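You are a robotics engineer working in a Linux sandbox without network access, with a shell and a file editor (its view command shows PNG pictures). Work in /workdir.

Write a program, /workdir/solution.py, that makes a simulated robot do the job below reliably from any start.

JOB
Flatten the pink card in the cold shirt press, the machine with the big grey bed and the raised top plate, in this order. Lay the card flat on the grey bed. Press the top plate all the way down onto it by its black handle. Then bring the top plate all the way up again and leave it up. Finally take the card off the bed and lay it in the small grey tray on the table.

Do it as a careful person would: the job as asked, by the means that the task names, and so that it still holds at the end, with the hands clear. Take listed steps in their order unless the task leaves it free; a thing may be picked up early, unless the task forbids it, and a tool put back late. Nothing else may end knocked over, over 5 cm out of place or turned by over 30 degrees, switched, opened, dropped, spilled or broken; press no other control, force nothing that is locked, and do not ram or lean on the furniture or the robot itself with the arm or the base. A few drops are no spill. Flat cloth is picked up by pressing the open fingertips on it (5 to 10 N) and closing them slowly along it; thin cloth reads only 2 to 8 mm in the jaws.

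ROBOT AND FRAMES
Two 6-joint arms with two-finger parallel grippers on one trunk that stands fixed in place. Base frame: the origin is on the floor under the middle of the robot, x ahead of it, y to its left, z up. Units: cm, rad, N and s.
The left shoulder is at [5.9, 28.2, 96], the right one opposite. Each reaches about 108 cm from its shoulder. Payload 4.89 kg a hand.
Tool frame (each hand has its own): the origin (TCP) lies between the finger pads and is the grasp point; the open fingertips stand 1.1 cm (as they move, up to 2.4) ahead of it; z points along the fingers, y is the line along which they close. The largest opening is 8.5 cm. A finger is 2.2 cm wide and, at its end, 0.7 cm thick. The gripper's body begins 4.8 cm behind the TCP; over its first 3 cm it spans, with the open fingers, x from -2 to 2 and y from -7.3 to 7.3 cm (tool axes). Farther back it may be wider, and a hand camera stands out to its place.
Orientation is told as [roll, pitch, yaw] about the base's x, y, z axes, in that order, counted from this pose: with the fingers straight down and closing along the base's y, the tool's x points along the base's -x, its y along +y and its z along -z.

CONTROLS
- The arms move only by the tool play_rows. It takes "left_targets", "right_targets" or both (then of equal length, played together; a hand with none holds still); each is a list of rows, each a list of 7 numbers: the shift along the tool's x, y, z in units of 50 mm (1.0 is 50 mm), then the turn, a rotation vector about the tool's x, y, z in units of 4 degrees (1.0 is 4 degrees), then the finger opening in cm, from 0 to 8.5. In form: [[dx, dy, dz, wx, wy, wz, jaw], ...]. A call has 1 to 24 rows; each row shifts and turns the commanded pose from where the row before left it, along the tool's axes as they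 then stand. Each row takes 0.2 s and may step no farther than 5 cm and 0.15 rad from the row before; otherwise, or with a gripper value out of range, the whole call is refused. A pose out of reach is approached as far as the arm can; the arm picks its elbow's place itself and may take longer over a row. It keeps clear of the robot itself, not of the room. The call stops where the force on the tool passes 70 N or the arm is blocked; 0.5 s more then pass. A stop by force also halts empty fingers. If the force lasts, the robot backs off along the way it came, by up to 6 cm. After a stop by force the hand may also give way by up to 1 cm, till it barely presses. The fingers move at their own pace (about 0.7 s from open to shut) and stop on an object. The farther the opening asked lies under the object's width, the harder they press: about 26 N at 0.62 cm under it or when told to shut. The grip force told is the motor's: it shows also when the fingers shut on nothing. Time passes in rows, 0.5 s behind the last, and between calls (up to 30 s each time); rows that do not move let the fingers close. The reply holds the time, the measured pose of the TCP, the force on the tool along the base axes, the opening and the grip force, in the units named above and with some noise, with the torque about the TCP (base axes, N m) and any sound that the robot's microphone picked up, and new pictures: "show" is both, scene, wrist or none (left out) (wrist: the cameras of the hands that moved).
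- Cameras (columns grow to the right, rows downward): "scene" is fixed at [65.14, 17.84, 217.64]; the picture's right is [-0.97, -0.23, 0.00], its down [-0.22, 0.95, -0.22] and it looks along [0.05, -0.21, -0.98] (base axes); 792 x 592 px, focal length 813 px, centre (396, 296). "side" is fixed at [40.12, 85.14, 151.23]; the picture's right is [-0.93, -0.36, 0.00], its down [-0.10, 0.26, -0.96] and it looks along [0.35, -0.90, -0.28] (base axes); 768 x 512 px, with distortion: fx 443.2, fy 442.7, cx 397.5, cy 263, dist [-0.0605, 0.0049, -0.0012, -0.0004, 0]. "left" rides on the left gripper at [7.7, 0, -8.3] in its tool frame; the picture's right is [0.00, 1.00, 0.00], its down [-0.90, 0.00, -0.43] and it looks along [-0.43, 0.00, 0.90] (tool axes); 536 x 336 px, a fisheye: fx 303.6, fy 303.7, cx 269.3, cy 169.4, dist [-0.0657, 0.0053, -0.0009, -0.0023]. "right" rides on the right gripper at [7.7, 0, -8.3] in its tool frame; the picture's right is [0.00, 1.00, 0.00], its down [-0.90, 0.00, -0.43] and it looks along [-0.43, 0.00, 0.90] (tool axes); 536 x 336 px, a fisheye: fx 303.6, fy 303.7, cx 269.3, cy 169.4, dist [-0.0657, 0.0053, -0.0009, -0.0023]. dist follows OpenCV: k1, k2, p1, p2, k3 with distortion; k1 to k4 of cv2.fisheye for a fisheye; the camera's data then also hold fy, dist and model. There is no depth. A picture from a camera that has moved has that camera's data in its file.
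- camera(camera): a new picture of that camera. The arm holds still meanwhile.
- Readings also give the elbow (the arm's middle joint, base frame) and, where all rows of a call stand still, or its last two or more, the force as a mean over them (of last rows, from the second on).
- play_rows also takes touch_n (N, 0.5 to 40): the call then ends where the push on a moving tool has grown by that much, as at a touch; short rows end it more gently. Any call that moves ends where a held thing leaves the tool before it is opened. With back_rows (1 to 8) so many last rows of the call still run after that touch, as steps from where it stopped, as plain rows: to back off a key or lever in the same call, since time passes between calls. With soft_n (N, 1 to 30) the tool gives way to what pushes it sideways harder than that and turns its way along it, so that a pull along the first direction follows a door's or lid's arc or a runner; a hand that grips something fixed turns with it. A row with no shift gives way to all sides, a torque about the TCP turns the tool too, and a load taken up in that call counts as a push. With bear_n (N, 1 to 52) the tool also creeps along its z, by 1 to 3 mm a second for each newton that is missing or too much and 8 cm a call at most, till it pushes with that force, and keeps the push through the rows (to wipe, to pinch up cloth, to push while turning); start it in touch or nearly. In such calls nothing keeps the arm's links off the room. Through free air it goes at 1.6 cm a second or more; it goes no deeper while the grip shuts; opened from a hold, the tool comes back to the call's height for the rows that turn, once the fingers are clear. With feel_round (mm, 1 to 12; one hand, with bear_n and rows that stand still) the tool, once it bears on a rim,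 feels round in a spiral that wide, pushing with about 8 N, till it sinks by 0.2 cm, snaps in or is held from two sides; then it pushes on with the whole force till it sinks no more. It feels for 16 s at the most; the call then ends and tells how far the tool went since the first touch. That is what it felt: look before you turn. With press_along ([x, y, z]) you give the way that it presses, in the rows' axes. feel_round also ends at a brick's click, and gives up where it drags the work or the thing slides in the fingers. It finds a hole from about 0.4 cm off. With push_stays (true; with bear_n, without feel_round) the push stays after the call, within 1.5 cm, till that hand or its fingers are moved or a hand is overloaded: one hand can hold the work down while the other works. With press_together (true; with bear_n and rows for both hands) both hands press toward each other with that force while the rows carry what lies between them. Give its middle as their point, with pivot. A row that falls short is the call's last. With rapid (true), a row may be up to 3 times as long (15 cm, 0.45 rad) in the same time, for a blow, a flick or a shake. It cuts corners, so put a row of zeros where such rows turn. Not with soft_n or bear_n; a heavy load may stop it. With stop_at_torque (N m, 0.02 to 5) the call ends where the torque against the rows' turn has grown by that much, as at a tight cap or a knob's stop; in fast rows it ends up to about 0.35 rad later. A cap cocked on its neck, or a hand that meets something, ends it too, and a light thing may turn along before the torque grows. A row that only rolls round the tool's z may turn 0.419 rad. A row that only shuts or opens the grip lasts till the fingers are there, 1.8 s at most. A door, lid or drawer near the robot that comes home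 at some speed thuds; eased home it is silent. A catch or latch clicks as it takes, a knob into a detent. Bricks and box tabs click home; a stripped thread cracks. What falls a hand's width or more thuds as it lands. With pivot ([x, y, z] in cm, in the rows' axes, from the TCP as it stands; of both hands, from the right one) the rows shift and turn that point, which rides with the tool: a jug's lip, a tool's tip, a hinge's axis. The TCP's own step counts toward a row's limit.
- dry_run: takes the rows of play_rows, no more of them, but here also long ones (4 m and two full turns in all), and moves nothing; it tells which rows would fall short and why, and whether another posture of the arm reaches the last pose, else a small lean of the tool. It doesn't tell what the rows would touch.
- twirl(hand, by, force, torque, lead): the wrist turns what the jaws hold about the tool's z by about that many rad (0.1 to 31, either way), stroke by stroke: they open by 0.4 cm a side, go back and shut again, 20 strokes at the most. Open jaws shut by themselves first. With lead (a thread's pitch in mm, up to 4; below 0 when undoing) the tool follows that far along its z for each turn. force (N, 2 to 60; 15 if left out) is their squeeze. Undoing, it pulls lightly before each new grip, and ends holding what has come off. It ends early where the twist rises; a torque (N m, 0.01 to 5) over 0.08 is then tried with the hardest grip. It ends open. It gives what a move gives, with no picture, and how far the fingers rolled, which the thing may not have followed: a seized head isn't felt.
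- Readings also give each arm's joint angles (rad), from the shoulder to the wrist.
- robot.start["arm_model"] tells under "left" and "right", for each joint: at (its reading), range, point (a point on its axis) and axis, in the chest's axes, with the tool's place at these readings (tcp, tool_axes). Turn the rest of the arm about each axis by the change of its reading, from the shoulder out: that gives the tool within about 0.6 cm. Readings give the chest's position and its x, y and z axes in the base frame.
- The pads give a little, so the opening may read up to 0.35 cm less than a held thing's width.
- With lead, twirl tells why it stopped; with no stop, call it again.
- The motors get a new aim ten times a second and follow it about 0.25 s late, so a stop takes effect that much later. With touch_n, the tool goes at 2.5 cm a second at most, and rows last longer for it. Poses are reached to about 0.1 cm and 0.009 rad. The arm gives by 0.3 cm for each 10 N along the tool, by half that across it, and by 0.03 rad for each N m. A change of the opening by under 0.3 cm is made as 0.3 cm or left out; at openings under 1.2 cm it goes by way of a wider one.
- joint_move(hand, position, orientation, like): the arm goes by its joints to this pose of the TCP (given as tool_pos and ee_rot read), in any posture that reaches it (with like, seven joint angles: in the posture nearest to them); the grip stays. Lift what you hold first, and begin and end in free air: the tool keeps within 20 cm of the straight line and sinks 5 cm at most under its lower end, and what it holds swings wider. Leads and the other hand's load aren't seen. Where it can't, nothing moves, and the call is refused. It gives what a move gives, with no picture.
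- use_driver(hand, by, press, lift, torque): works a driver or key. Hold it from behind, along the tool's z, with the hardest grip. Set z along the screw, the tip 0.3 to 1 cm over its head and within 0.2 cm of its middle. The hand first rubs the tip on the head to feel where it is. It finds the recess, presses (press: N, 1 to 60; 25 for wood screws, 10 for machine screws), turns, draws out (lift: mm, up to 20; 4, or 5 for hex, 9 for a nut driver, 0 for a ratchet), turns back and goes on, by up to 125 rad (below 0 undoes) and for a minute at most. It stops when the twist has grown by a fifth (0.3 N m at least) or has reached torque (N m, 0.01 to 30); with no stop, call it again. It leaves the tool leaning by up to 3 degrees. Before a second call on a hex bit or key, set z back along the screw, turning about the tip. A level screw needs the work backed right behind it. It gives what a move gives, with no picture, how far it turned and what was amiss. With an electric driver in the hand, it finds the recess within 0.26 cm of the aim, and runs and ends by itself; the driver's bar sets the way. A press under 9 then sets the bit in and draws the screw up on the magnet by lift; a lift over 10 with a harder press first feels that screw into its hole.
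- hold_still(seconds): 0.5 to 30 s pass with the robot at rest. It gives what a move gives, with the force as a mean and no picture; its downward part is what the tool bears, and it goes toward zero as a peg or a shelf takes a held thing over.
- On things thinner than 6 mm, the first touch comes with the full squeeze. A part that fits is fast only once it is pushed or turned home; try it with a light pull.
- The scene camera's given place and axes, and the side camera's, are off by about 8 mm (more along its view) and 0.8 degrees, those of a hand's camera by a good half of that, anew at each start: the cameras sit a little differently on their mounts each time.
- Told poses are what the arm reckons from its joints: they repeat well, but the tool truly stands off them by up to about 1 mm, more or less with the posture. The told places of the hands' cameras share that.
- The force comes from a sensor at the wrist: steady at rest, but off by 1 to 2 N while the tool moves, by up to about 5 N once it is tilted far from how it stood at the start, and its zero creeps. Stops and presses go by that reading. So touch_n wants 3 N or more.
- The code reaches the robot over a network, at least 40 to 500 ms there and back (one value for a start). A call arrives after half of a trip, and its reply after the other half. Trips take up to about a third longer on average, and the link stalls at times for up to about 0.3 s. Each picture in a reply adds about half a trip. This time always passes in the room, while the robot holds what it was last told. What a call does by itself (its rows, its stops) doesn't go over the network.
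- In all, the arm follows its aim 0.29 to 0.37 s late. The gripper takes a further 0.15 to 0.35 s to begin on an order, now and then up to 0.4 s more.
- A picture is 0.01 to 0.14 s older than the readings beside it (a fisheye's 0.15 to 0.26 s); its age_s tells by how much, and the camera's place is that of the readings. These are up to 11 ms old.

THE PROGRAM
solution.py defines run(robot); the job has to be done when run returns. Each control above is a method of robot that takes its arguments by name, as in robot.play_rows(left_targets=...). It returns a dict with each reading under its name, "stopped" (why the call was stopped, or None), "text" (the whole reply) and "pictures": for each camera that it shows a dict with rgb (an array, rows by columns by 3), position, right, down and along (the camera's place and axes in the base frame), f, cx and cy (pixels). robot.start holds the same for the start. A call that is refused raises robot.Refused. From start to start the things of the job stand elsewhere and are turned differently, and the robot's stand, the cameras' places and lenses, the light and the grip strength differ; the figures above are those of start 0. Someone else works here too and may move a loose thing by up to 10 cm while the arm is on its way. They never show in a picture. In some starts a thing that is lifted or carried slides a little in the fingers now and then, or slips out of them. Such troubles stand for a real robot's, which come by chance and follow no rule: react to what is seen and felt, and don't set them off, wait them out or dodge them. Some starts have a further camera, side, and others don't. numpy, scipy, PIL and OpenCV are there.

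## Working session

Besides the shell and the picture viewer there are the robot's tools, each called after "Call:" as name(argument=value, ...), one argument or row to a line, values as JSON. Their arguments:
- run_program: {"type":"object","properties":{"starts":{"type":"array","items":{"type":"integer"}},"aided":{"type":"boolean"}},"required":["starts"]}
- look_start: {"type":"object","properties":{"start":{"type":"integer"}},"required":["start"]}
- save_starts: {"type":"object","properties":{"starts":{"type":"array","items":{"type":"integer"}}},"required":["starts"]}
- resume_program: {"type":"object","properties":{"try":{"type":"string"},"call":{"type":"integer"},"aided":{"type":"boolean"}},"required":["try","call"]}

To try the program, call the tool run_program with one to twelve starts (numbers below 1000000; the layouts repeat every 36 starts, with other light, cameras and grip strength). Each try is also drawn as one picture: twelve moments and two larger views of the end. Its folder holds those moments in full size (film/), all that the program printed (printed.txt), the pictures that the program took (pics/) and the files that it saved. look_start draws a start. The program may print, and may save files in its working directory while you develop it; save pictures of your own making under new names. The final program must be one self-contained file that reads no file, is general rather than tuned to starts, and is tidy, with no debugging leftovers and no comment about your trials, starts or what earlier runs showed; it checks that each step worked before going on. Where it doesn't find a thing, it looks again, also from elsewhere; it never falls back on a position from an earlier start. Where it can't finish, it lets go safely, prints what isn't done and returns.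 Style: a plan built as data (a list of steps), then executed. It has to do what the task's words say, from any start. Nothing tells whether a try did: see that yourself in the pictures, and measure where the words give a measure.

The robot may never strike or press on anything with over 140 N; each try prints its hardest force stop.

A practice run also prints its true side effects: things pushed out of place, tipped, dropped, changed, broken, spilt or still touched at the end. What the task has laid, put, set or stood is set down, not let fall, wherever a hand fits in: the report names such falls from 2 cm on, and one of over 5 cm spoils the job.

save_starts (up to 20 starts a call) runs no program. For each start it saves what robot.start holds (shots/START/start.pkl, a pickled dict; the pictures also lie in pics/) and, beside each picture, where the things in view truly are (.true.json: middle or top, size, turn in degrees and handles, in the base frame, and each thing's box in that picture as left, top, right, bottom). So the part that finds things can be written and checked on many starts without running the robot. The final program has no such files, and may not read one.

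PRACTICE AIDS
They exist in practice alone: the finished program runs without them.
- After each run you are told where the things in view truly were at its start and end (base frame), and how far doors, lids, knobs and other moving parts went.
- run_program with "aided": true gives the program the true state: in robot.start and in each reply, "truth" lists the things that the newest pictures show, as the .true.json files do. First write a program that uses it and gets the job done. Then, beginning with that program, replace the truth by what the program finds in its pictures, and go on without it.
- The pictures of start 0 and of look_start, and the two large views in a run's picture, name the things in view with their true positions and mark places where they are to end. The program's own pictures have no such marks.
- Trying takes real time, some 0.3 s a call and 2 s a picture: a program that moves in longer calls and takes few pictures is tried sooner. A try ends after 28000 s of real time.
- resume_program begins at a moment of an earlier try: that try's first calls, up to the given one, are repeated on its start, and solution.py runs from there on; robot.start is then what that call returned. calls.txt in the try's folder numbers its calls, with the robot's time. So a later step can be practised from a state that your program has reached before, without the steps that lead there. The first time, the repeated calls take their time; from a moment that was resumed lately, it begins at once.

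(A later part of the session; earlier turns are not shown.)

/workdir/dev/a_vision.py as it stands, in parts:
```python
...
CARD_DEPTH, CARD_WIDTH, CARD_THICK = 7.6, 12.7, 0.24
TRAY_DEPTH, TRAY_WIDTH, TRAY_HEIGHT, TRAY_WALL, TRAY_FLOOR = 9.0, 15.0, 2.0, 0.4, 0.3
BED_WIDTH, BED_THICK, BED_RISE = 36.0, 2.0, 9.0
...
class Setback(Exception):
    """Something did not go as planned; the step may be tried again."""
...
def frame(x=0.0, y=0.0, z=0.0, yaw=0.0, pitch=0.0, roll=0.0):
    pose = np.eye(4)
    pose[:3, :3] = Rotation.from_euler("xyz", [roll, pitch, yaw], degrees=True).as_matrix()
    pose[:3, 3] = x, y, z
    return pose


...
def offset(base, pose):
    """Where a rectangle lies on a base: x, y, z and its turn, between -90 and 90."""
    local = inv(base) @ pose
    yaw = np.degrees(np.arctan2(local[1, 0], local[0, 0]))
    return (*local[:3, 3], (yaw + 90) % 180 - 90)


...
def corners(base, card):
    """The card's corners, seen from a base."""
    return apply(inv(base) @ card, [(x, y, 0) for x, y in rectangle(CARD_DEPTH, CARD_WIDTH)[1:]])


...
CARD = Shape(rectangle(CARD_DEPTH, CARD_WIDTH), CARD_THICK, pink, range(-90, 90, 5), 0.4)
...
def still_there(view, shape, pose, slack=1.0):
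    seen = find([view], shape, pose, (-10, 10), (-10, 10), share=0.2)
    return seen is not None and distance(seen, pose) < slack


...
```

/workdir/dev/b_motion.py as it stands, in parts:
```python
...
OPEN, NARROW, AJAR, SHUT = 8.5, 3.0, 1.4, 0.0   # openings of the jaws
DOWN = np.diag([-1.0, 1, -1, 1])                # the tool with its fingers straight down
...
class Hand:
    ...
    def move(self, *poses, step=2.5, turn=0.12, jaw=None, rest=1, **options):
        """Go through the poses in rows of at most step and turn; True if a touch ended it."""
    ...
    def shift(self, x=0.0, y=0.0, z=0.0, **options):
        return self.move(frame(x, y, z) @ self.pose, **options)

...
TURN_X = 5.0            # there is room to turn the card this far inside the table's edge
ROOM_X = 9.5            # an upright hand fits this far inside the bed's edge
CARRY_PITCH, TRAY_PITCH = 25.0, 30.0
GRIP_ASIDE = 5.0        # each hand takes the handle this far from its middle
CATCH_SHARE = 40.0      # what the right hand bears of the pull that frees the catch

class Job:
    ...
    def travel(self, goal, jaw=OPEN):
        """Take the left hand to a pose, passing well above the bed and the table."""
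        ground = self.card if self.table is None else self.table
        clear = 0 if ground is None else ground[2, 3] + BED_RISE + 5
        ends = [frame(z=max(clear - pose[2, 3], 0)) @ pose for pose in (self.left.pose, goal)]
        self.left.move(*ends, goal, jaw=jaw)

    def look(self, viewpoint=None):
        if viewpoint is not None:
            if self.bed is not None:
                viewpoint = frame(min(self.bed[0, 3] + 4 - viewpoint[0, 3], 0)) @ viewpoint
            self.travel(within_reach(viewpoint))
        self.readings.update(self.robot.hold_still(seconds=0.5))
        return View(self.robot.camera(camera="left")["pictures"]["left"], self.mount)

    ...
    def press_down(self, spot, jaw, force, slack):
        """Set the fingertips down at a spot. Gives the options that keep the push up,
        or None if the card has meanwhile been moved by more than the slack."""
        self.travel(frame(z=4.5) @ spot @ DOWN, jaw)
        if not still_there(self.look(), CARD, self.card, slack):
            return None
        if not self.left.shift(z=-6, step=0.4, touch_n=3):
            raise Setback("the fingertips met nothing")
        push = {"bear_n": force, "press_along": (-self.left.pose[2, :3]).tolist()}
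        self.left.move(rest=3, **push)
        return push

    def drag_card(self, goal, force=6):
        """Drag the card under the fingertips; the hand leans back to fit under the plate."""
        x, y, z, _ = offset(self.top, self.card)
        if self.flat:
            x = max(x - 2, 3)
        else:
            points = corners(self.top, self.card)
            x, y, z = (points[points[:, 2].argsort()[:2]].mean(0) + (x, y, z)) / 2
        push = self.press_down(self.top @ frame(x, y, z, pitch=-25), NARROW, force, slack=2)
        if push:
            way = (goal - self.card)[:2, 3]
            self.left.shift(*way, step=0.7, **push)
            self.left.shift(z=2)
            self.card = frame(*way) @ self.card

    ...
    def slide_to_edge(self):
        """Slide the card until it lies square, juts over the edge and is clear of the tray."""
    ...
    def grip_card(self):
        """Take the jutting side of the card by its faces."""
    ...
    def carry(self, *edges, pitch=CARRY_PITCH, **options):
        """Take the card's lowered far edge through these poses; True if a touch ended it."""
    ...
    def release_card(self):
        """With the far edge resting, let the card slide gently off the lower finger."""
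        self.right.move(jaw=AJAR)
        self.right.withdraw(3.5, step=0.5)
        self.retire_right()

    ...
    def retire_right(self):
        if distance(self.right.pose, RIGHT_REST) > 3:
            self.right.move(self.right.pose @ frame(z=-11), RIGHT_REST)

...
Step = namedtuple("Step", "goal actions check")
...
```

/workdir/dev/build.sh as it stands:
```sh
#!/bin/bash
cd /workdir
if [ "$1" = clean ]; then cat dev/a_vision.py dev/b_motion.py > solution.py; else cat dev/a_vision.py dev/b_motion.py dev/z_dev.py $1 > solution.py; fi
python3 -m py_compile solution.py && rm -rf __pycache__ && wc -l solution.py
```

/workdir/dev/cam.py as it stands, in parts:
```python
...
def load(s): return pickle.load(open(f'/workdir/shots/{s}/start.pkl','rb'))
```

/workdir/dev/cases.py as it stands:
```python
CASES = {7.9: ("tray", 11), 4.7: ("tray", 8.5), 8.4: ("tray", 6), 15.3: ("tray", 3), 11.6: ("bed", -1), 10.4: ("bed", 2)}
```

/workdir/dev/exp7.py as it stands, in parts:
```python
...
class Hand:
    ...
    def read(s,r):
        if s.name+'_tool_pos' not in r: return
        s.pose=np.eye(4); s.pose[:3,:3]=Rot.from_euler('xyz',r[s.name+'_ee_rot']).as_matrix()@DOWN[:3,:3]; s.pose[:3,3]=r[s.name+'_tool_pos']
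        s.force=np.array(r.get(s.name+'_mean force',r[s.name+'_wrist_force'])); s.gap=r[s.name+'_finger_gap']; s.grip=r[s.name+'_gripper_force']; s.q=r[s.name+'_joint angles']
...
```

```bash
cd /workdir && cat runs/015_start22/printed.txt | cut -c1-250; grep -n "" runs/015_start22/log.txt | sed -n '60,150p' | cut -c1-230
```

```text
case bed -1 landed [-2.3  1.2 -7.2] -90.0 151
Setback in check_on_bed: the card does not lie flat on the bed
Setback in acts: stopped in row 19 (left hand): the force on the tool passed its limit at 114 N (the readings are from after the stop); the commanded pose is now the measured one
Setback in check_on_bed: the card does not lie flat on the bed
Setback in acts: stopped in row 19 (left hand): the force on the tool passed its limit at 84 N (the readings are from after the stop); the commanded pose is now the measured one
Setback in check_on_bed: the card does not lie flat on the bed
Setback in acts: stopped in row 19 (left hand): the force on the tool passed its limit at 104 N (the readings are from after the stop); the commanded pose is now the measured one
Setback in check_on_bed: the card does not lie flat on the bed
Not done: lay the card flat on the bed; move the hands clear.
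60:   == still card True
61:#45 press_down t=95 l p=[61.97 11.67 88.84] F=[-1.  -0.7  3. ] gap=2.94 g=0.1 ('touch_n', 3) TOUCH
62:#46 press_down t=96 l p=[61.97 11.67 88.82] F=[-0.5 -0.5  6.1] gap=2.94 g=0.0 ('bear_n', 6) 
63:#47 drag_card t=99 l p=[59.16 10.12 88.8 ] F=[1.6 0.3 4.7] gap=2.94 g=0.1 ('bear_n', 6) 
64:#48 drag_card t=100 l p=[59.11 10.1  90.59] F=[-0.6 -0.8  0.8] gap=2.94 g=0.0 
65:#49 find_card t=105 l p=[ 61.15  10.11 100.4 ] F=[-0.4 -0.6 -0.2] gap=8.53 g=0.1 
66:#51 find_card CAM left
67:      search card contrast 0.98
68:      fit card 1 share 1.00 [61.2  10.21 86.43  0.46] tilt 0.0
69:      fit card 1 share 1.00 [61.19 10.23 86.46  0.48] tilt 0.4
70:      search card contrast 0.43
71:      fit card 1 share 0.41 [ 57.16  13.37  95.43 -89.47] tilt 0.0
72:      fit card 1 share 0.41 [ 57.18  13.32  95.29 -89.38] tilt 0.6
73:   == card [61.2  10.21 86.43  0.46] err [0.1  0.11 0.19 0.46] ('flat', True, 'tilt 0 true', 0)
74:#52 press_down t=109 l p=[61.21 10.28 90.73] F=[ 0.  -0.2  0.6] gap=8.53 g=0.1 
75:#54 press_down CAM left
76:      search card contrast 0.99
77:      fit card 1 share 1.00 [61.2  10.25 86.43  0.45] tilt 0.0
78:   == still card True
79:#55 press_down t=114 l p=[61.22 10.28 87.07] F=[ 0.4 -0.8  1.5] gap=8.53 g=0.1 ('touch_n', 3) TOUCH
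80:#56 press_down t=116 l p=[61.22 10.27 87.06] F=[ 0.3 -0.3  5.1] gap=8.53 g=0.0 ('bear_n', 4) 
81:#57 push_card t=120 l p=[57.11 10.14 86.98] F=[-1.4 -1.1  2.3] gap=8.56 g=0.2 ('bear_n', 4) 
82:#58 push_card t=122 l p=[57.1  10.18 89.83] F=[-0.2 -0.2 -0.5] gap=8.53 g=0.0 
83:#59 find_card t=125 l p=[ 57.18  10.16 100.46] F=[ 0.1 -0.7 -0.2] gap=8.53 g=0.1 
84:#61 find_card CAM left
85:      search card contrast 0.99
86:      fit card 1 share 1.00 [57.18 10.1  86.43  1.52] tilt 0.0
87:      fit card 1 share 1.00 [57.19 10.13 86.54  1.52] tilt 0.3
88:      search card contrast 0.42
89:      fit card 1 share 0.41 [ 61.34  13.46  95.43 -88.52] tilt 0.0
90:      fit card 1 share 0.41 [ 61.32  13.41  95.29 -88.57] tilt 0.3
91:   == card [57.18 10.1  86.43  1.52] err [0.08 0.1  0.19 0.52] ('flat', True, 'tilt 0 true', 0)
92:#62 grip_card t=129 l p=[ 59.19  23.03 102.49] F=[ 0.2 -0.6 -0.2] gap=8.53 g=0.0 
93:#63 grip_card t=135 r p=[49.28  9.97 86.49] F=[-2.3  3.5  2. ] gap=3.04 g=0.2 
94:#65 grip_card CAM left
95:      search card contrast 0.98
96:      fit card 1 share 1.00 [57.31  9.94 86.43  1.42] tilt 0.0
97:   == still card True
98:#66 grip_card t=140 r p=[53.24 10.12 86.53] F=[-2.5  4.   1.9] gap=3.04 g=0.0 ('touch_n', 5) 
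99:#67 grip_card t=142 r p=[53.24 10.12 86.54] F=[-2.5  3.9  1.9] gap=0.25 g=28.7 
100:#68 grip_card t=146 l p=[ 50.03  33.96 120.01] F=[-0.3 -0.6 -0.4] gap=8.53 g=0.1 
101:#69 grip_card t=147 r p=[53.24 10.13 87.51] F=[-2.2  3.9  1.5] gap=0.25 g=29.3 
102:   == inhand [ 3.94 -0.    0.12  0.95]
103:#70  t=150 r p=[ 62.2   10.28 100.07] F=[-1.6  2.9  1.8] gap=0.25 g=29.3 
104:#71  t=152 r p=[ 58.57  10.36 101.75] F=[-0.4  2.6  2. ] gap=3.01 g=0.0 
105:#72 retire_right t=158 r p=[ 43.94 -35.98 112.08] F=[-0.6  3.2  1.8] gap=3.01 g=0.0 
106:#73 retire_right t=159 r p=[ 43.94 -35.97 112.08] F=[-0.7  3.3  1.8] gap=3.01 g=0.0 
107:#74  CAM scene
108:#75 find_card t=164 l p=[ 65.92  10.37 112.61] F=[0.2 0.4 0.1] gap=8.53 g=0.0 
109:#77 find_card CAM left
110:      search card contrast 0.84
111:      fit card 1 share 0.50 [67.31 10.41 86.43  0.53] tilt 0.0
112:      fit card 1 share 0.80 [68.16 10.45 87.04 -0.91] tilt 32.5
113:      search card contrast 0.39
114:      fit card 1 share 0.39 [65.99 10.81 95.43  0.51] tilt 0.0
115:      fit card 1 share 0.39 [65.96 10.83 95.62  0.36] tilt 1.8
116:#78 find_card t=168 l p=[ 68.14  10.47 101.  ] F=[-0.7  0.1  0.4] gap=8.53 g=0.1 
117:#80 find_card CAM left
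118:      search card contrast 0.77
119:      fit card 1 share 0.49 [68.53 10.39 86.43  0.42] tilt 0.0
120:      fit card 1 share 0.88 [67.42 10.47 87.49  2.33] tilt 39.8
121:      search card contrast 0.36
122:      fit card 1 share 0.29 [ 63.49  13.56  95.43 -89.72] tilt 0.0
123:      fit card 1 share 0.38 [ 64.02  13.57  94.08 -89.64] tilt 29.7
124:   == card [67.42 10.47 87.49  2.33] err [-0.48  0.07 -0.65  2.33] ('flat', False, 'tilt 40 true', 151)
125:SETBACK check_on_bed the card does not lie flat on the bed
126:#81 retire_left t=174 l p=[ 50.04  33.93 120.08] F=[ 0.3 -0.8 -0.3] gap=8.53 g=0.0 
127:#82 let_go t=175 r p=[ 43.94 -35.98 112.08] F=[-0.6  2.8  2.3] gap=3.01 g=0.0 
128:#83 find_card t=179 l p=[ 67.49  10.47 101.45] F=[-0.6  0.2  0.2] gap=8.53 g=0.0 
129:#85 find_card CAM left
130:      search card contrast 0.79
131:      fit card 1 share 0.50 [67.35 10.4  86.43  0.41] tilt 0.0
132:      fit card 1 share 0.80 [68.29 10.41 86.5  -1.41] tilt 33.0
133:      search card contrast 0.35
134:      fit card 1 share 0.29 [ 72.2   13.6   95.43 -89.66] tilt 0.0
135:      fit card 1 share 0.39 [ 71.32  13.75  98.75 -89.42] tilt 30.7
136:   == card [68.29 10.41 86.5  -1.41] err [ 0.39  0.01 -1.64 -1.41] ('flat', False, 'tilt 33 true', 151)
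137:#86 press_down t=186 l p=[69.75 10.31 97.5 ] F=[-5.1  0.2  5.2] gap=2.88 g=0.6 stopped in row 19 (left hand): the force on the tool passed its limit at 114 N (the readings are from after the stop); the commanded pose is now th
138:SETBACK press_down stopped in row 19 (left hand): the force on the tool passed its limit at 114 N (the readings are from after the stop); the commanded pose is now the measured one
139:SETBACK drag_card stopped in row 19 (left hand): the force on the tool passed its limit at 114 N (the readings are from after the stop); the commanded pose is now the measured one
140:SETBACK slide_to_edge stopped in row 19 (left hand): the force on the tool passed its limit at 114 N (the readings are from after the stop); the commanded pose is now the measured one
141:#87 retire_left t=191 l p=[ 49.77  34.01 119.93] F=[ 0.3 -0.5  0. ] gap=8.53 g=0.1 
142:#88 let_go t=192 r p=[ 43.95 -35.97 112.08] F=[-1.4  2.8  2. ] gap=3.01 g=0.1 
143:#89 find_card t=197 l p=[ 68.25  10.44 100.45] F=[-0.2 -0.2  0.2] gap=8.53 g=0.0 
144:#91 find_card CAM left
145:      search card contrast 0.76
146:      fit card 1 share 0.49 [67.01 10.41 86.43  0.39] tilt 0.0
147:      fit card 1 share 0.86 [67.4  10.49 87.55  2.28] tilt 40.1
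148:      search card contrast 0.36
149:      fit card 1 share 0.29 [ 63.49  13.59  95.43 -89.7 ] tilt 0.0
150:      fit card 1 share 0.38 [ 64.03  13.61  93.93 -89.61] tilt 29.3
```

```bash
cd /workdir && python3 - <<'E'
p='dev/b_motion.py'; s=open(p).read()
def rep(a,b):
    global s
    assert s.count(a)==1,(s.count(a),a); s=s.replace(a,b)
rep('''        """Take the left hand to a pose, passing well above the bed and the table."""''',
    '''        """Take the left hand to a pose or over it, keeping well above the bed and the table."""''')
rep('''        self.left.move(*ends, goal, jaw=jaw)''','''        self.left.move(*ends, jaw=jaw)''')
rep('''        self.travel(frame(z=4.5) @ spot @ DOWN, jaw)
        if not still_there(self.look(), CARD, self.card, slack):
            return None
        if not self.left.shift(z=-6, step=0.4, touch_n=3):
            raise Setback("the fingertips met nothing")
''','''        above = frame(z=4.7) @ spot @ DOWN
        self.travel(above, jaw)
        if self.flat:
            if self.left.move(above, step=0.5, touch_n=6):
                raise Setback("something is in the fingers' way")
            if not still_there(self.look(), CARD, self.card, slack):
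                return None
        if not self.left.move(frame(z=-6) @ above, step=0.4, touch_n=3):
            raise Setback("the fingertips met nothing")
''')
rep('''        """Drag the card under the fingertips; the hand leans back to fit under the plate."""
        x, y, z, _ = offset(self.top, self.card)
        if self.flat:
            x = max(x - 2, 3)
        else:
            points = corners(self.top, self.card)
            x, y, z = (points[points[:, 2].argsort()[:2]].mean(0) + (x, y, z)) / 2
        push = self.press_down(self.top @ frame(x, y, z, pitch=-25), NARROW, force, slack=2)
        if push:
            way = (goal - self.card)[:2, 3]
''','''        """Drag the card by its leading side; the hand leans back to keep clear of the press."""
        way = (goal - self.card)[:2, 3]
        x, y, _, _ = offset(self.top, frame(*2 * way / max(norm(way), 2)) @ self.card)
        x = np.clip(x, 3, BED_REACH if self.top is self.bed else TABLE_REACH)
        push = self.press_down(self.top @ frame(x, y, pitch=-25), NARROW, force, slack=2)
        if push:
''')
rep('''ROOM_X = 9.5            # an upright hand fits this far inside the bed's edge
''','''ROOM_X = 9.5            # an upright hand fits this far inside the bed's edge
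BED_REACH = 18.0        # a leaning hand fits this far inside the bed's edge
TABLE_REACH = 10.0      # and this far inside the table's
''')
open(p,'w').write(s)
E
cat > dev/test_drop.py <<'E'
# test harness: put the card somewhere awkward, then let the plan's own step recover
def _drop(job):
    kind, *v = _JOB_CASE[0]
    job.slide_to_edge(); job.grip_card()
    _, y, z, _ = offset(job.bed, job.right.pose @ job.held)
    if kind == "tray":
        job.carry(job.bed @ frame(-4.5, y, 4.5 - BED_RISE))
        place = job.tray @ frame(v[0], v[1], TRAY_FLOOR - TRAY_HEIGHT, yaw=v[2]) @ frame(3.6)
        job.carry(place @ frame(z=3.2), pitch=30)
        job.carry(place @ frame(z=-1), pitch=30, step=0.2, touch_n=3)
        job.card = job.right.pose @ job.held
        job.release_card()
    elif kind == "deep":
        job.carry(job.bed @ frame(-7, y, 3 - BED_RISE), job.bed @ frame(-4.5, y, 1.5))
        place = job.bed @ frame(v[0], v[1], yaw=v[2]) @ frame(3.8)
        job.carry(place @ frame(z=1.5), pitch=20)
        job.carry(place @ frame(z=-1.5), pitch=20, step=0.3, touch_n=3)
        job.release_card()
        job.card = job.bed @ frame(8.3, 0, CARD_THICK)
    else:
        job.carry(job.bed @ frame(-7, y, 3 - BED_RISE), job.bed @ frame(-4.5, y, 1.5), job.bed @ frame(v[0], y, 1.5))
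        job.right.move(job.right.pose @ frame(z=-4), step=4, jaw=3)
        job.card = job.right.pose @ frame(z=4) @ job.held
        job.retire_right()
    job.robot.camera(camera="scene")
    k = _TRUTH["tape log card"]; print("case", kind, v, "landed", np.round(np.array(k["centre"]) - (job.tray if kind == "tray" else job.bed)[:3, 3], 1), k["yaw"], k["tilt"])
_JOB_CASE = []
_run2 = run
def run(robot):
    global PLAN
    c = [t for t in robot.start["truth"] if t["name"] == "tape log card"][0]["centre"]
    _JOB_CASE.append(min(CASES, key=lambda k: np.hypot(k[0] - c[0], k[1] - c[1]))[2])
    kind = _JOB_CASE[0][0]
    step = PLAN[1 if kind == "bed" else 4]
    first = [kind != "deep"]
    def acts(job):
        if first[0]: first[0] = False; return
        for a in step.actions: a(job)
    PLAN = [PLAN[0], Step("drop", [_drop], lambda job: None), Step(step.goal, [acts], step.check), PLAN[5]]
    _run2(robot)
E
cat > dev/mkcases.py <<'E'
import sys,json,glob,pickle
C=eval(sys.argv[1]); out=[]
for s,c in C.items():
    f=glob.glob(f'/workdir/shots/{s}/**/*scene*.true.json',recursive=True)[0]
    T=json.load(open(f)); T=T if isinstance(T,list) else T.get('things',T)
    k=[t for t in T if t['name']=='tape log card'][0]
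    out.append((k['centre'][0],k['centre'][1],c)); print(s,out[-1])
open('/workdir/dev/cases.py','w').write('CASES = %r\n'%out)
E
python3 dev/mkcases.py '{22:("bed",-1),0:("tray",0,4,0),1:("tray",0,9.5,0),4:("tray",2.5,0,0),10:("tray",-2.5,1,0),28:("tray",0,0,22),2:("deep",18,0,0),3:("deep",15,-7,25),19:("deep",16,6,0)}' && dev/build.sh "dev/test_drop.py dev/cases.py"
```

```text
22 (63.9, 11.6, ('bed', -1))
0 (62.2, 7.9, ('tray', 0, 4, 0))
1 (64.0, 4.7, ('tray', 0, 9.5, 0))
4 (64.5, 8.4, ('tray', 2.5, 0, 0))
10 (63.2, 15.3, ('tray', -2.5, 1, 0))
28 (63.6, 10.4, ('tray', 0, 0, 22))
2 (62.5, 8.1, ('deep', 18, 0, 0))
3 (61.2, 15.2, ('deep', 15, -7, 25))
19 (68.3, 11.8, ('deep', 16, 6, 0))
964 solution.py
```

Call:
run_program(
  starts=[22,0,1,4,10,28,2,3,19],
  aided=true,
)

```text
start 22: the program ran to its end; ended at 266 s after 118 calls; force stops 0; side effects: none; picture: runs/016_start22/film.png
truly, at the start (base frame, cm): tape log card middle [63.9, 11.6, 86.1], turned -90.0 degrees; shirt press bed top [87.0, 9.0, 95.0], turned -90.0 degrees; shirt press platen middle [95.1, 9.0, 117.4], turned to 55.0 degrees (shut 0.0, open 55.0); blank badge tray top [63.0, -10.0, 86.3], turned -90.0 degrees; old notes cassette middle [64.0, -27.0, 86.4], turned -85.0 degrees; badge press lever middle [92.5, -31.0, 126.8], turned to -0.0 degrees (shut 0.0, open 60.0); scrap tape reel middle [66.0, -44.0, 86.5], turned 15.0 degrees; blank badge tray middle [63.0, -10.0, 87.0], turned -90.0 degrees
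truly, at the end (base frame, cm): tape log card middle [78.4, 9.2, 95.1], turned -91.0 degrees; shirt press bed top [87.0, 9.0, 95.0], turned -90.0 degrees; shirt press platen middle [95.1, 9.0, 117.4], turned to 55.0 degrees (shut 0.0, open 55.0); blank badge tray top [63.0, -10.0, 86.3], turned -90.0 degrees; old notes cassette middle [64.0, -27.0, 86.4], turned -85.0 degrees; scrap tape reel middle [66.0, -44.0, 86.5], turned 15.0 degrees; blank badge tray middle [63.0, -10.0, 87.0], turned -90.0 degrees; bulk eraser switch middle [76.0, -54.0, 90.3], turned to -0.0 degrees (shut 0.0, open 50.0); sticky tape reel middle [66.2, -64.0, 86.5], turned 25.0 degrees
truly, parts that move: shirt press platen turns from 0 (shut) to 55 (open) degrees: 55 at the start, 55 to 55 on the way, 55 at the end; badge press lever turns from 0 (shut) to 60 (open) degrees: -0 at the start, -0 to -0 on the way, -0 at the end; bulk eraser switch turns from 0 (shut) to 50 (open) degrees: -0 at the start, -0 to -0 on the way, -0 at the end; badge press ram slides from 0 (shut) to 52 (open) mm: 0 at the start, 0 to 0 on the way, 0 at the end; shirt press switch turns from 0 (shut) to 50 (open) degrees: -0 at the start, -0 to -0 on the way, -0 at the end
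case bed [-1] landed [-10.    1.   -9.1] -91.0 0
Setback in check_on_bed: the card does not lie flat on the bed
Done: the card was pressed and lies in the tray.

start 0: the program ran to its end; ended at 704 s after 303 calls; force stops 0; side effects: blank tray was pushed out of place; card doesn't lie flat; picture: runs/016_start0/film.png
truly, at the start (base frame, cm): tape log card middle [62.2, 7.9, 86.1], turned -89.0 degrees; shirt press bed top [87.0, 4.0, 95.0], turned -90.0 degrees; shirt press platen middle [95.1, 4.0, 117.4], turned to 55.0 degrees (shut 0.0, open 55.0); blank badge tray top [63.0, -15.0, 86.3], turned -90.0 degrees; old notes cassette middle [64.0, -32.0, 86.4], turned -85.0 degrees; blank badge tray middle [63.0, -15.0, 87.0], turned -90.0 degrees; badge press lever middle [92.5, -36.0, 126.8], turned to -0.0 degrees (shut 0.0, open 60.0); scrap tape reel middle [66.0, -49.0, 86.5], turned 15.0 degrees
truly, at the end (base frame, cm): tape log card middle [63.1, -19.4, 87.4], turned -90.0 degrees; shirt press bed top [87.0, 4.0, 95.0], turned -90.0 degrees; shirt press platen middle [95.1, 4.0, 117.4], turned to 55.0 degrees (shut 0.0, open 55.0); blank badge tray top [63.2, -22.6, 86.3], turned -90.0 degrees; old notes cassette middle [63.9, -35.2, 86.4], turned -90.0 degrees; blank badge tray middle [63.2, -22.6, 87.0], turned -90.0 degrees; scrap tape reel middle [66.0, -49.1, 86.5], turned 15.0 degrees; bulk eraser switch middle [76.0, -59.0, 90.3], turned to -0.0 degrees (shut 0.0, open 50.0)
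truly, parts that move: shirt press platen turns from 0 (shut) to 55 (open) degrees: 55 at the start, 55 to 55 on the way, 55 at the end; badge press lever turns from 0 (shut) to 60 (open) degrees: -0 at the start, -0 to -0 on the way, -0 at the end; bulk eraser switch turns from 0 (shut) to 50 (open) degrees: -0 at the start, -0 to -0 on the way, -0 at the end; badge press ram slides from 0 (shut) to 52 (open) mm: 0 at the start, 0 to 0 on the way, 0 at the end; shirt press switch turns from 0 (shut) to 50 (open) degrees: -0 at the start, -0 to -0 on the way, -0 at the end
case tray [0, 4, 0] landed [-0.1  3.6 -0.5] -91.0 11
Setback in check_in_tray: the card does not lie in the tray
Setback in acts: the card lies on the tray
Setback in check_in_tray: the card does not lie in the tray
Setback in acts: the card lies on the tray
Setback in check_in_tray: the card does not lie in the tray
Setback in acts: the card lies on the tray
Setback in check_in_tray: the card does not lie in the tray
Not done: lay the card in the tray; move the hands clear.

start 1: the program ran to its end; ended at 846 s after 411 calls; force stops 0; side effects: card doesn't lie flat; picture: runs/016_start1/film.png
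truly, at the start (base frame, cm): tape log card middle [64.0, 4.7, 86.1], turned 108.0 degrees; shirt press bed top [87.0, 4.0, 95.0], turned -90.0 degrees; shirt press platen middle [95.1, 4.0, 117.4], turned to 55.0 degrees (shut 0.0, open 55.0); blank badge tray top [63.0, -15.0, 86.3], turned -90.0 degrees; old notes cassette middle [64.0, -32.0, 86.4], turned -85.0 degrees; blank badge tray middle [63.0, -15.0, 87.0], turned -90.0 degrees; badge press lever middle [92.5, -36.0, 126.8], turned to -0.0 degrees (shut 0.0, open 60.0); scrap tape reel middle [66.0, -49.0, 86.5], turned 15.0 degrees
truly, at the end (base frame, cm): tape log card middle [62.8, -3.8, 87.3], turned 92.0 degrees; shirt press bed top [87.0, 4.0, 95.0], turned -90.0 degrees; shirt press platen middle [95.1, 4.0, 117.4], turned to 55.0 degrees (shut 0.0, open 55.0); blank badge tray top [63.3, -15.4, 86.3], turned -90.0 degrees; old notes cassette middle [64.0, -32.0, 86.4], turned -85.0 degrees; scrap tape reel middle [66.0, -49.0, 86.5], turned 15.0 degrees; blank badge tray middle [63.3, -15.4, 87.0], turned -90.0 degrees; bulk eraser switch middle [76.0, -59.0, 90.3], turned to -0.0 degrees (shut 0.0, open 50.0)
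truly, parts that move: shirt press platen turns from 0 (shut) to 55 (open) degrees: 55 at the start, 55 to 55 on the way, 55 at the end; badge press lever turns from 0 (shut) to 60 (open) degrees: -0 at the start, -0 to -0 on the way, -0 at the end; bulk eraser switch turns from 0 (shut) to 50 (open) degrees: -0 at the start, -0 to -0 on the way, -0 at the end; badge press ram slides from 0 (shut) to 52 (open) mm: 0 at the start, 0 to 0 on the way, 0 at the end; shirt press switch turns from 0 (shut) to 50 (open) degrees: -0 at the start, -0 to -0 on the way, -0 at the end
case tray [0, 9.5, 0] landed [-0.   9.9 -0.4] 92.0 14
Setback in check_in_tray: the card does not lie in the tray
Setback in acts: the card would not come to the edge
Setback in check_in_tray: the card does not lie in the tray
Setback in acts: the card would not come to the edge
Setback in check_in_tray: the card does not lie in the tray
Setback in acts: the card would not come to the edge
Setback in check_in_tray: the card does not lie in the tray
Not done: lay the card in the tray; move the hands clear.

start 4: the program ran to its end; ended at 597 s after 269 calls; force stops 0; side effects: card doesn't lie flat; picture: runs/016_start4/film.png
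truly, at the start (base frame, cm): tape log card middle [64.5, 8.4, 86.1], turned 79.0 degrees; shirt press bed top [87.0, 4.0, 95.0], turned -90.0 degrees; shirt press platen middle [95.1, 4.0, 117.4], turned to 55.0 degrees (shut 0.0, open 55.0); blank badge tray top [63.0, -15.0, 86.3], turned -90.0 degrees; old notes cassette middle [64.0, -32.0, 86.4], turned -85.0 degrees; blank badge tray middle [63.0, -15.0, 87.0], turned -90.0 degrees; badge press lever middle [92.5, -36.0, 126.8], turned to -0.0 degrees (shut 0.0, open 60.0); scrap tape reel middle [66.0, -49.0, 86.5], turned 15.0 degrees
truly, at the end (base frame, cm): tape log card middle [66.1, -15.1, 87.6], turned 90.0 degrees; shirt press bed top [87.0, 4.0, 95.0], turned -90.0 degrees; shirt press platen middle [95.1, 4.0, 117.4], turned to 55.0 degrees (shut 0.0, open 55.0); blank badge tray top [63.2, -15.0, 86.3], turned -90.0 degrees; old notes cassette middle [64.0, -32.0, 86.4], turned -85.0 degrees; scrap tape reel middle [66.0, -49.0, 86.5], turned 15.0 degrees; blank badge tray middle [63.2, -15.0, 87.0], turned -90.0 degrees; bulk eraser switch middle [76.0, -59.0, 90.3], turned to -0.0 degrees (shut 0.0, open 50.0)
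truly, parts that move: shirt press platen turns from 0 (shut) to 55 (open) degrees: 55 at the start, 55 to 55 on the way, 55 at the end; badge press lever turns from 0 (shut) to 60 (open) degrees: -0 at the start, -0 to -0 on the way, -0 at the end; bulk eraser switch turns from 0 (shut) to 50 (open) degrees: -0 at the start, -0 to -0 on the way, -0 at the end; badge press ram slides from 0 (shut) to 52 (open) mm: 0 at the start, 0 to 0 on the way, 0 at the end; shirt press switch turns from 0 (shut) to 50 (open) degrees: -0 at the start, -0 to -0 on the way, -0 at the end
case tray [2.5, 0, 0] landed [ 2.8 -0.1 -0.4] 90.0 21
Setback in check_in_tray: the card does not lie in the tray
Setback in acts: the card lies on the tray
Setback in check_in_tray: the card does not lie in the tray
Setback in acts: the card lies on the tray
Setback in check_in_tray: the card does not lie in the tray
Setback in acts: the card lies on the tray
Setback in check_in_tray: the card does not lie in the tray
Not done: lay the card in the tray; move the hands clear.

start 10: the program ran to its end; ended at 628 s after 267 calls; force stops 0; side effects: card doesn't lie flat; picture: runs/016_start10/film.png
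truly, at the start (base frame, cm): tape log card middle [63.2, 15.3, 86.1], turned 89.0 degrees; shirt press bed top [87.0, 9.0, 95.0], turned -90.0 degrees; shirt press platen middle [95.1, 9.0, 117.4], turned to 55.0 degrees (shut 0.0, open 55.0); blank badge tray top [63.0, -10.0, 86.3], turned -90.0 degrees; old notes cassette middle [64.0, -27.0, 86.4], turned -85.0 degrees; badge press lever middle [92.5, -31.0, 126.8], turned to -0.0 degrees (shut 0.0, open 60.0); scrap tape reel middle [66.0, -44.0, 86.5], turned 15.0 degrees; blank badge tray middle [63.0, -10.0, 87.0], turned -90.0 degrees
truly, at the end (base frame, cm): tape log card middle [60.7, -9.0, 87.4], turned 90.0 degrees; shirt press bed top [87.0, 9.0, 95.0], turned -90.0 degrees; shirt press platen middle [95.1, 9.0, 117.4], turned to 55.0 degrees (shut 0.0, open 55.0); blank badge tray top [62.9, -9.9, 86.3], turned -90.0 degrees; old notes cassette middle [64.0, -27.0, 86.4], turned -85.0 degrees; scrap tape reel middle [66.0, -44.0, 86.5], turned 15.0 degrees; blank badge tray middle [62.9, -9.9, 87.0], turned -90.0 degrees; bulk eraser switch middle [76.0, -54.0, 90.3], turned to -0.0 degrees (shut 0.0, open 50.0); sticky tape reel middle [66.2, -64.0, 86.5], turned 25.0 degrees
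truly, parts that move: shirt press platen turns from 0 (shut) to 55 (open) degrees: 55 at the start, 55 to 55 on the way, 55 at the end; badge press lever turns from 0 (shut) to 60 (open) degrees: -0 at the start, -0 to -0 on the way, -0 at the end; bulk eraser switch turns from 0 (shut) to 50 (open) degrees: -0 at the start, -0 to -0 on the way, -0 at the end; shirt press switch turns from 0 (shut) to 50 (open) degrees: -0 at the start, -0 to -0 on the way, -0 at the end; badge press ram slides from 0 (shut) to 52 (open) mm: 0 at the start, 0 to 0 on the way, 0 at the end
case tray [-2.5, 1, 0] landed [-2.5  0.9  0.1] 90.0 2
Setback in check_in_tray: the card does not lie in the tray
Setback in acts: the card lies on the tray
Setback in check_in_tray: the card does not lie in the tray
Setback in acts: the card lies on the tray
Setback in check_in_tray: the card does not lie in the tray
Setback in acts: the card lies on the tray
Setback in check_in_tray: the card does not lie in the tray
Not done: lay the card in the tray; move the hands clear.

start 28: the program ran to its end; ended at 598 s after 266 calls; force stops 0; side effects: none; picture: runs/016_start28/film.png
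truly, at the start (base frame, cm): tape log card middle [63.6, 10.4, 86.1], turned -111.0 degrees; shirt press bed top [87.0, 4.0, 95.0], turned -90.0 degrees; shirt press platen middle [95.1, 4.0, 117.4], turned to 55.0 degrees (shut 0.0, open 55.0); blank badge tray top [63.0, -15.0, 86.3], turned -90.0 degrees; old notes cassette middle [64.0, -32.0, 86.4], turned -85.0 degrees; blank badge tray middle [63.0, -15.0, 87.0], turned -90.0 degrees; badge press lever middle [92.5, -36.0, 126.8], turned to -0.0 degrees (shut 0.0, open 60.0); scrap tape reel middle [66.0, -49.0, 86.5], turned 15.0 degrees
truly, at the end (base frame, cm): tape log card middle [66.3, -15.7, 88.0], turned -75.0 degrees; shirt press bed top [87.0, 4.0, 95.0], turned -90.0 degrees; shirt press platen middle [95.1, 4.0, 117.4], turned to 55.0 degrees (shut 0.0, open 55.0); blank badge tray top [66.3, -15.7, 86.3], turned -82.0 degrees; old notes cassette middle [64.0, -32.0, 86.4], turned -85.0 degrees; scrap tape reel middle [66.0, -49.0, 86.5], turned 15.0 degrees; blank badge tray middle [66.3, -15.7, 87.0], turned -82.0 degrees; bulk eraser switch middle [76.0, -59.0, 90.3], turned to -0.0 degrees (shut 0.0, open 50.0)
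truly, parts that move: shirt press platen turns from 0 (shut) to 55 (open) degrees: 55 at the start, 55 to 55 on the way, 55 at the end; badge press lever turns from 0 (shut) to 60 (open) degrees: -0 at the start, -0 to -0 on the way, -0 at the end; bulk eraser switch turns from 0 (shut) to 50 (open) degrees: -0 at the start, -0 to -0 on the way, -0 at the end; badge press ram slides from 0 (shut) to 52 (open) mm: 0 at the start, 0 to 0 on the way, 0 at the end; shirt press switch turns from 0 (shut) to 50 (open) degrees: -0 at the start, -0 to -0 on the way, -0 at the end
case tray [0, 0, 22] landed [-1.  -0.2 -0.1] -72.0 1
Setback in check_in_tray: the card does not lie in the tray
Setback in acts: the card lies on the tray
Setback in check_in_tray: the card does not lie in the tray
Setback in acts: the card lies on the tray
Setback in check_in_tray: the card does not lie in the tray
Setback in acts: the card lies on the tray
Setback in check_in_tray: the card does not lie in the tray
Not done: lay the card in the tray; move the hands clear.

start 2: the program ran to its end; ended at 298 s after 140 calls; force stops 0; side effects: none; picture: runs/016_start2/film.png
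truly, at the start (base frame, cm): tape log card middle [62.5, 8.1, 86.1], turned -10.0 degrees; shirt press bed top [87.0, -1.0, 95.0], turned -90.0 degrees; shirt press platen middle [95.1, -1.0, 117.4], turned to 55.0 degrees (shut 0.0, open 55.0); blank badge tray top [63.0, -20.0, 86.3], turned -90.0 degrees; blank badge tray middle [63.0, -20.0, 87.0], turned -90.0 degrees; old notes cassette middle [64.0, -37.0, 86.4], turned -85.0 degrees; badge press lever middle [92.5, -41.0, 126.8], turned to -0.0 degrees (shut 0.0, open 60.0)
truly, at the end (base frame, cm): tape log card middle [62.9, -19.8, 86.4], turned -91.0 degrees; shirt press bed top [87.0, -1.0, 95.0], turned -90.0 degrees; shirt press platen middle [95.1, -1.0, 117.4], turned to 55.0 degrees (shut 0.0, open 55.0); blank badge tray top [63.0, -20.0, 86.3], turned -90.0 degrees; old notes cassette middle [64.0, -37.0, 86.4], turned -85.0 degrees; blank badge tray middle [63.0, -20.0, 87.0], turned -90.0 degrees; scrap tape reel middle [66.0, -54.0, 86.5], turned 15.0 degrees
truly, parts that move: shirt press platen turns from 0 (shut) to 55 (open) degrees: 55 at the start, 55 to 55 on the way, 55 at the end; badge press lever turns from 0 (shut) to 60 (open) degrees: -0 at the start, -0 to -0 on the way, -0 at the end; badge press ram slides from 0 (shut) to 52 (open) mm: 0 at the start, 0 to 0 on the way, 0 at the end; shirt press switch turns from 0 (shut) to 50 (open) degrees: -0 at the start, -0 to -0 on the way, -0 at the end
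case deep [18, 0, 0] landed [17.2 -0.   0.1] -88.0 0
Done: the card was pressed and lies in the tray.

start 3: the program ran to its end; ended at 262 s after 138 calls; force stops 0; side effects: none; picture: runs/016_start3/film.png
truly, at the start (base frame, cm): tape log card middle [61.2, 15.2, 86.1], turned -59.0 degrees; shirt press bed top [87.0, 9.0, 95.0], turned -90.0 degrees; shirt press platen middle [95.1, 9.0, 117.4], turned to 55.0 degrees (shut 0.0, open 55.0); blank badge tray top [63.0, -10.0, 86.3], turned -90.0 degrees; old notes cassette middle [64.0, -27.0, 86.4], turned -85.0 degrees; badge press lever middle [92.5, -31.0, 126.8], turned to -0.0 degrees (shut 0.0, open 60.0); scrap tape reel middle [66.0, -44.0, 86.5], turned 15.0 degrees; blank badge tray middle [63.0, -10.0, 87.0], turned -90.0 degrees
truly, at the end (base frame, cm): tape log card middle [63.0, -10.0, 86.4], turned -91.0 degrees; shirt press bed top [87.0, 9.0, 95.0], turned -90.0 degrees; shirt press platen middle [95.1, 9.0, 117.4], turned to 55.0 degrees (shut 0.0, open 55.0); blank badge tray top [63.1, -10.1, 86.3], turned -90.0 degrees; old notes cassette middle [64.0, -27.0, 86.4], turned -85.0 degrees; scrap tape reel middle [66.0, -44.0, 86.5], turned 15.0 degrees; blank badge tray middle [63.1, -10.1, 87.0], turned -90.0 degrees; bulk eraser switch middle [76.0, -54.0, 90.3], turned to -0.0 degrees (shut 0.0, open 50.0); sticky tape reel middle [66.2, -64.0, 86.5], turned 25.0 degrees
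truly, parts that move: shirt press platen turns from 0 (shut) to 55 (open) degrees: 55 at the start, 55 to 55 on the way, 55 at the end; badge press lever turns from 0 (shut) to 60 (open) degrees: -0 at the start, -0 to -0 on the way, -0 at the end; bulk eraser switch turns from 0 (shut) to 50 (open) degrees: -0 at the start, -0 to -0 on the way, -0 at the end; badge press ram slides from 0 (shut) to 52 (open) mm: 0 at the start, 0 to 0 on the way, 0 at the end; shirt press switch turns from 0 (shut) to 50 (open) degrees: -0 at the start, -0 to -0 on the way, -0 at the end
case deep [15, -7, 25] landed [14.7 -7.1  0.2] -63.0 0
Done: the card was pressed and lies in the tray.

start 19: the program ran to its end; ended at 274 s after 128 calls; force stops 0; side effects: none; picture: runs/016_start19/film.png
truly, at the start (base frame, cm): tape log card middle [68.3, 11.8, 86.1], turned 57.0 degrees; shirt press bed top [92.0, 9.0, 95.0], turned -90.0 degrees; shirt press platen middle [100.1, 9.0, 117.4], turned to 55.0 degrees (shut 0.0, open 55.0); blank badge tray top [68.0, -10.0, 86.3], turned -90.0 degrees; old notes cassette middle [69.0, -27.0, 86.4], turned -85.0 degrees; blank badge tray middle [68.0, -10.0, 87.0], turned -90.0 degrees; scrap tape reel middle [71.0, -44.0, 86.5], turned 15.0 degrees
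truly, at the end (base frame, cm): tape log card middle [68.0, -9.7, 86.4], turned 89.0 degrees; shirt press bed top [92.0, 9.0, 95.0], turned -90.0 degrees; shirt press platen middle [100.1, 9.0, 117.4], turned to 55.0 degrees (shut 0.0, open 55.0); blank badge tray top [68.1, -10.0, 86.3], turned -90.0 degrees; old notes cassette middle [69.0, -27.0, 86.4], turned -85.0 degrees; scrap tape reel middle [71.0, -44.0, 86.5], turned 15.0 degrees; blank badge tray middle [68.1, -10.0, 87.0], turned -90.0 degrees
truly, parts that move: shirt press platen turns from 0 (shut) to 55 (open) degrees: 55 at the start, 55 to 55 on the way, 55 at the end; badge press ram slides from 0 (shut) to 52 (open) mm: 0 at the start, 0 to 0 on the way, 0 at the end; shirt press switch turns from 0 (shut) to 50 (open) degrees: -0 at the start, -0 to -0 on the way, -0 at the end; badge press lever turns from 0 (shut) to 60 (open) degrees: -0 at the start, -0 to -0 on the way, -0 at the end
Setback in _drop: the right hand could not reach
Done: the card was pressed and lies in the tray.
```

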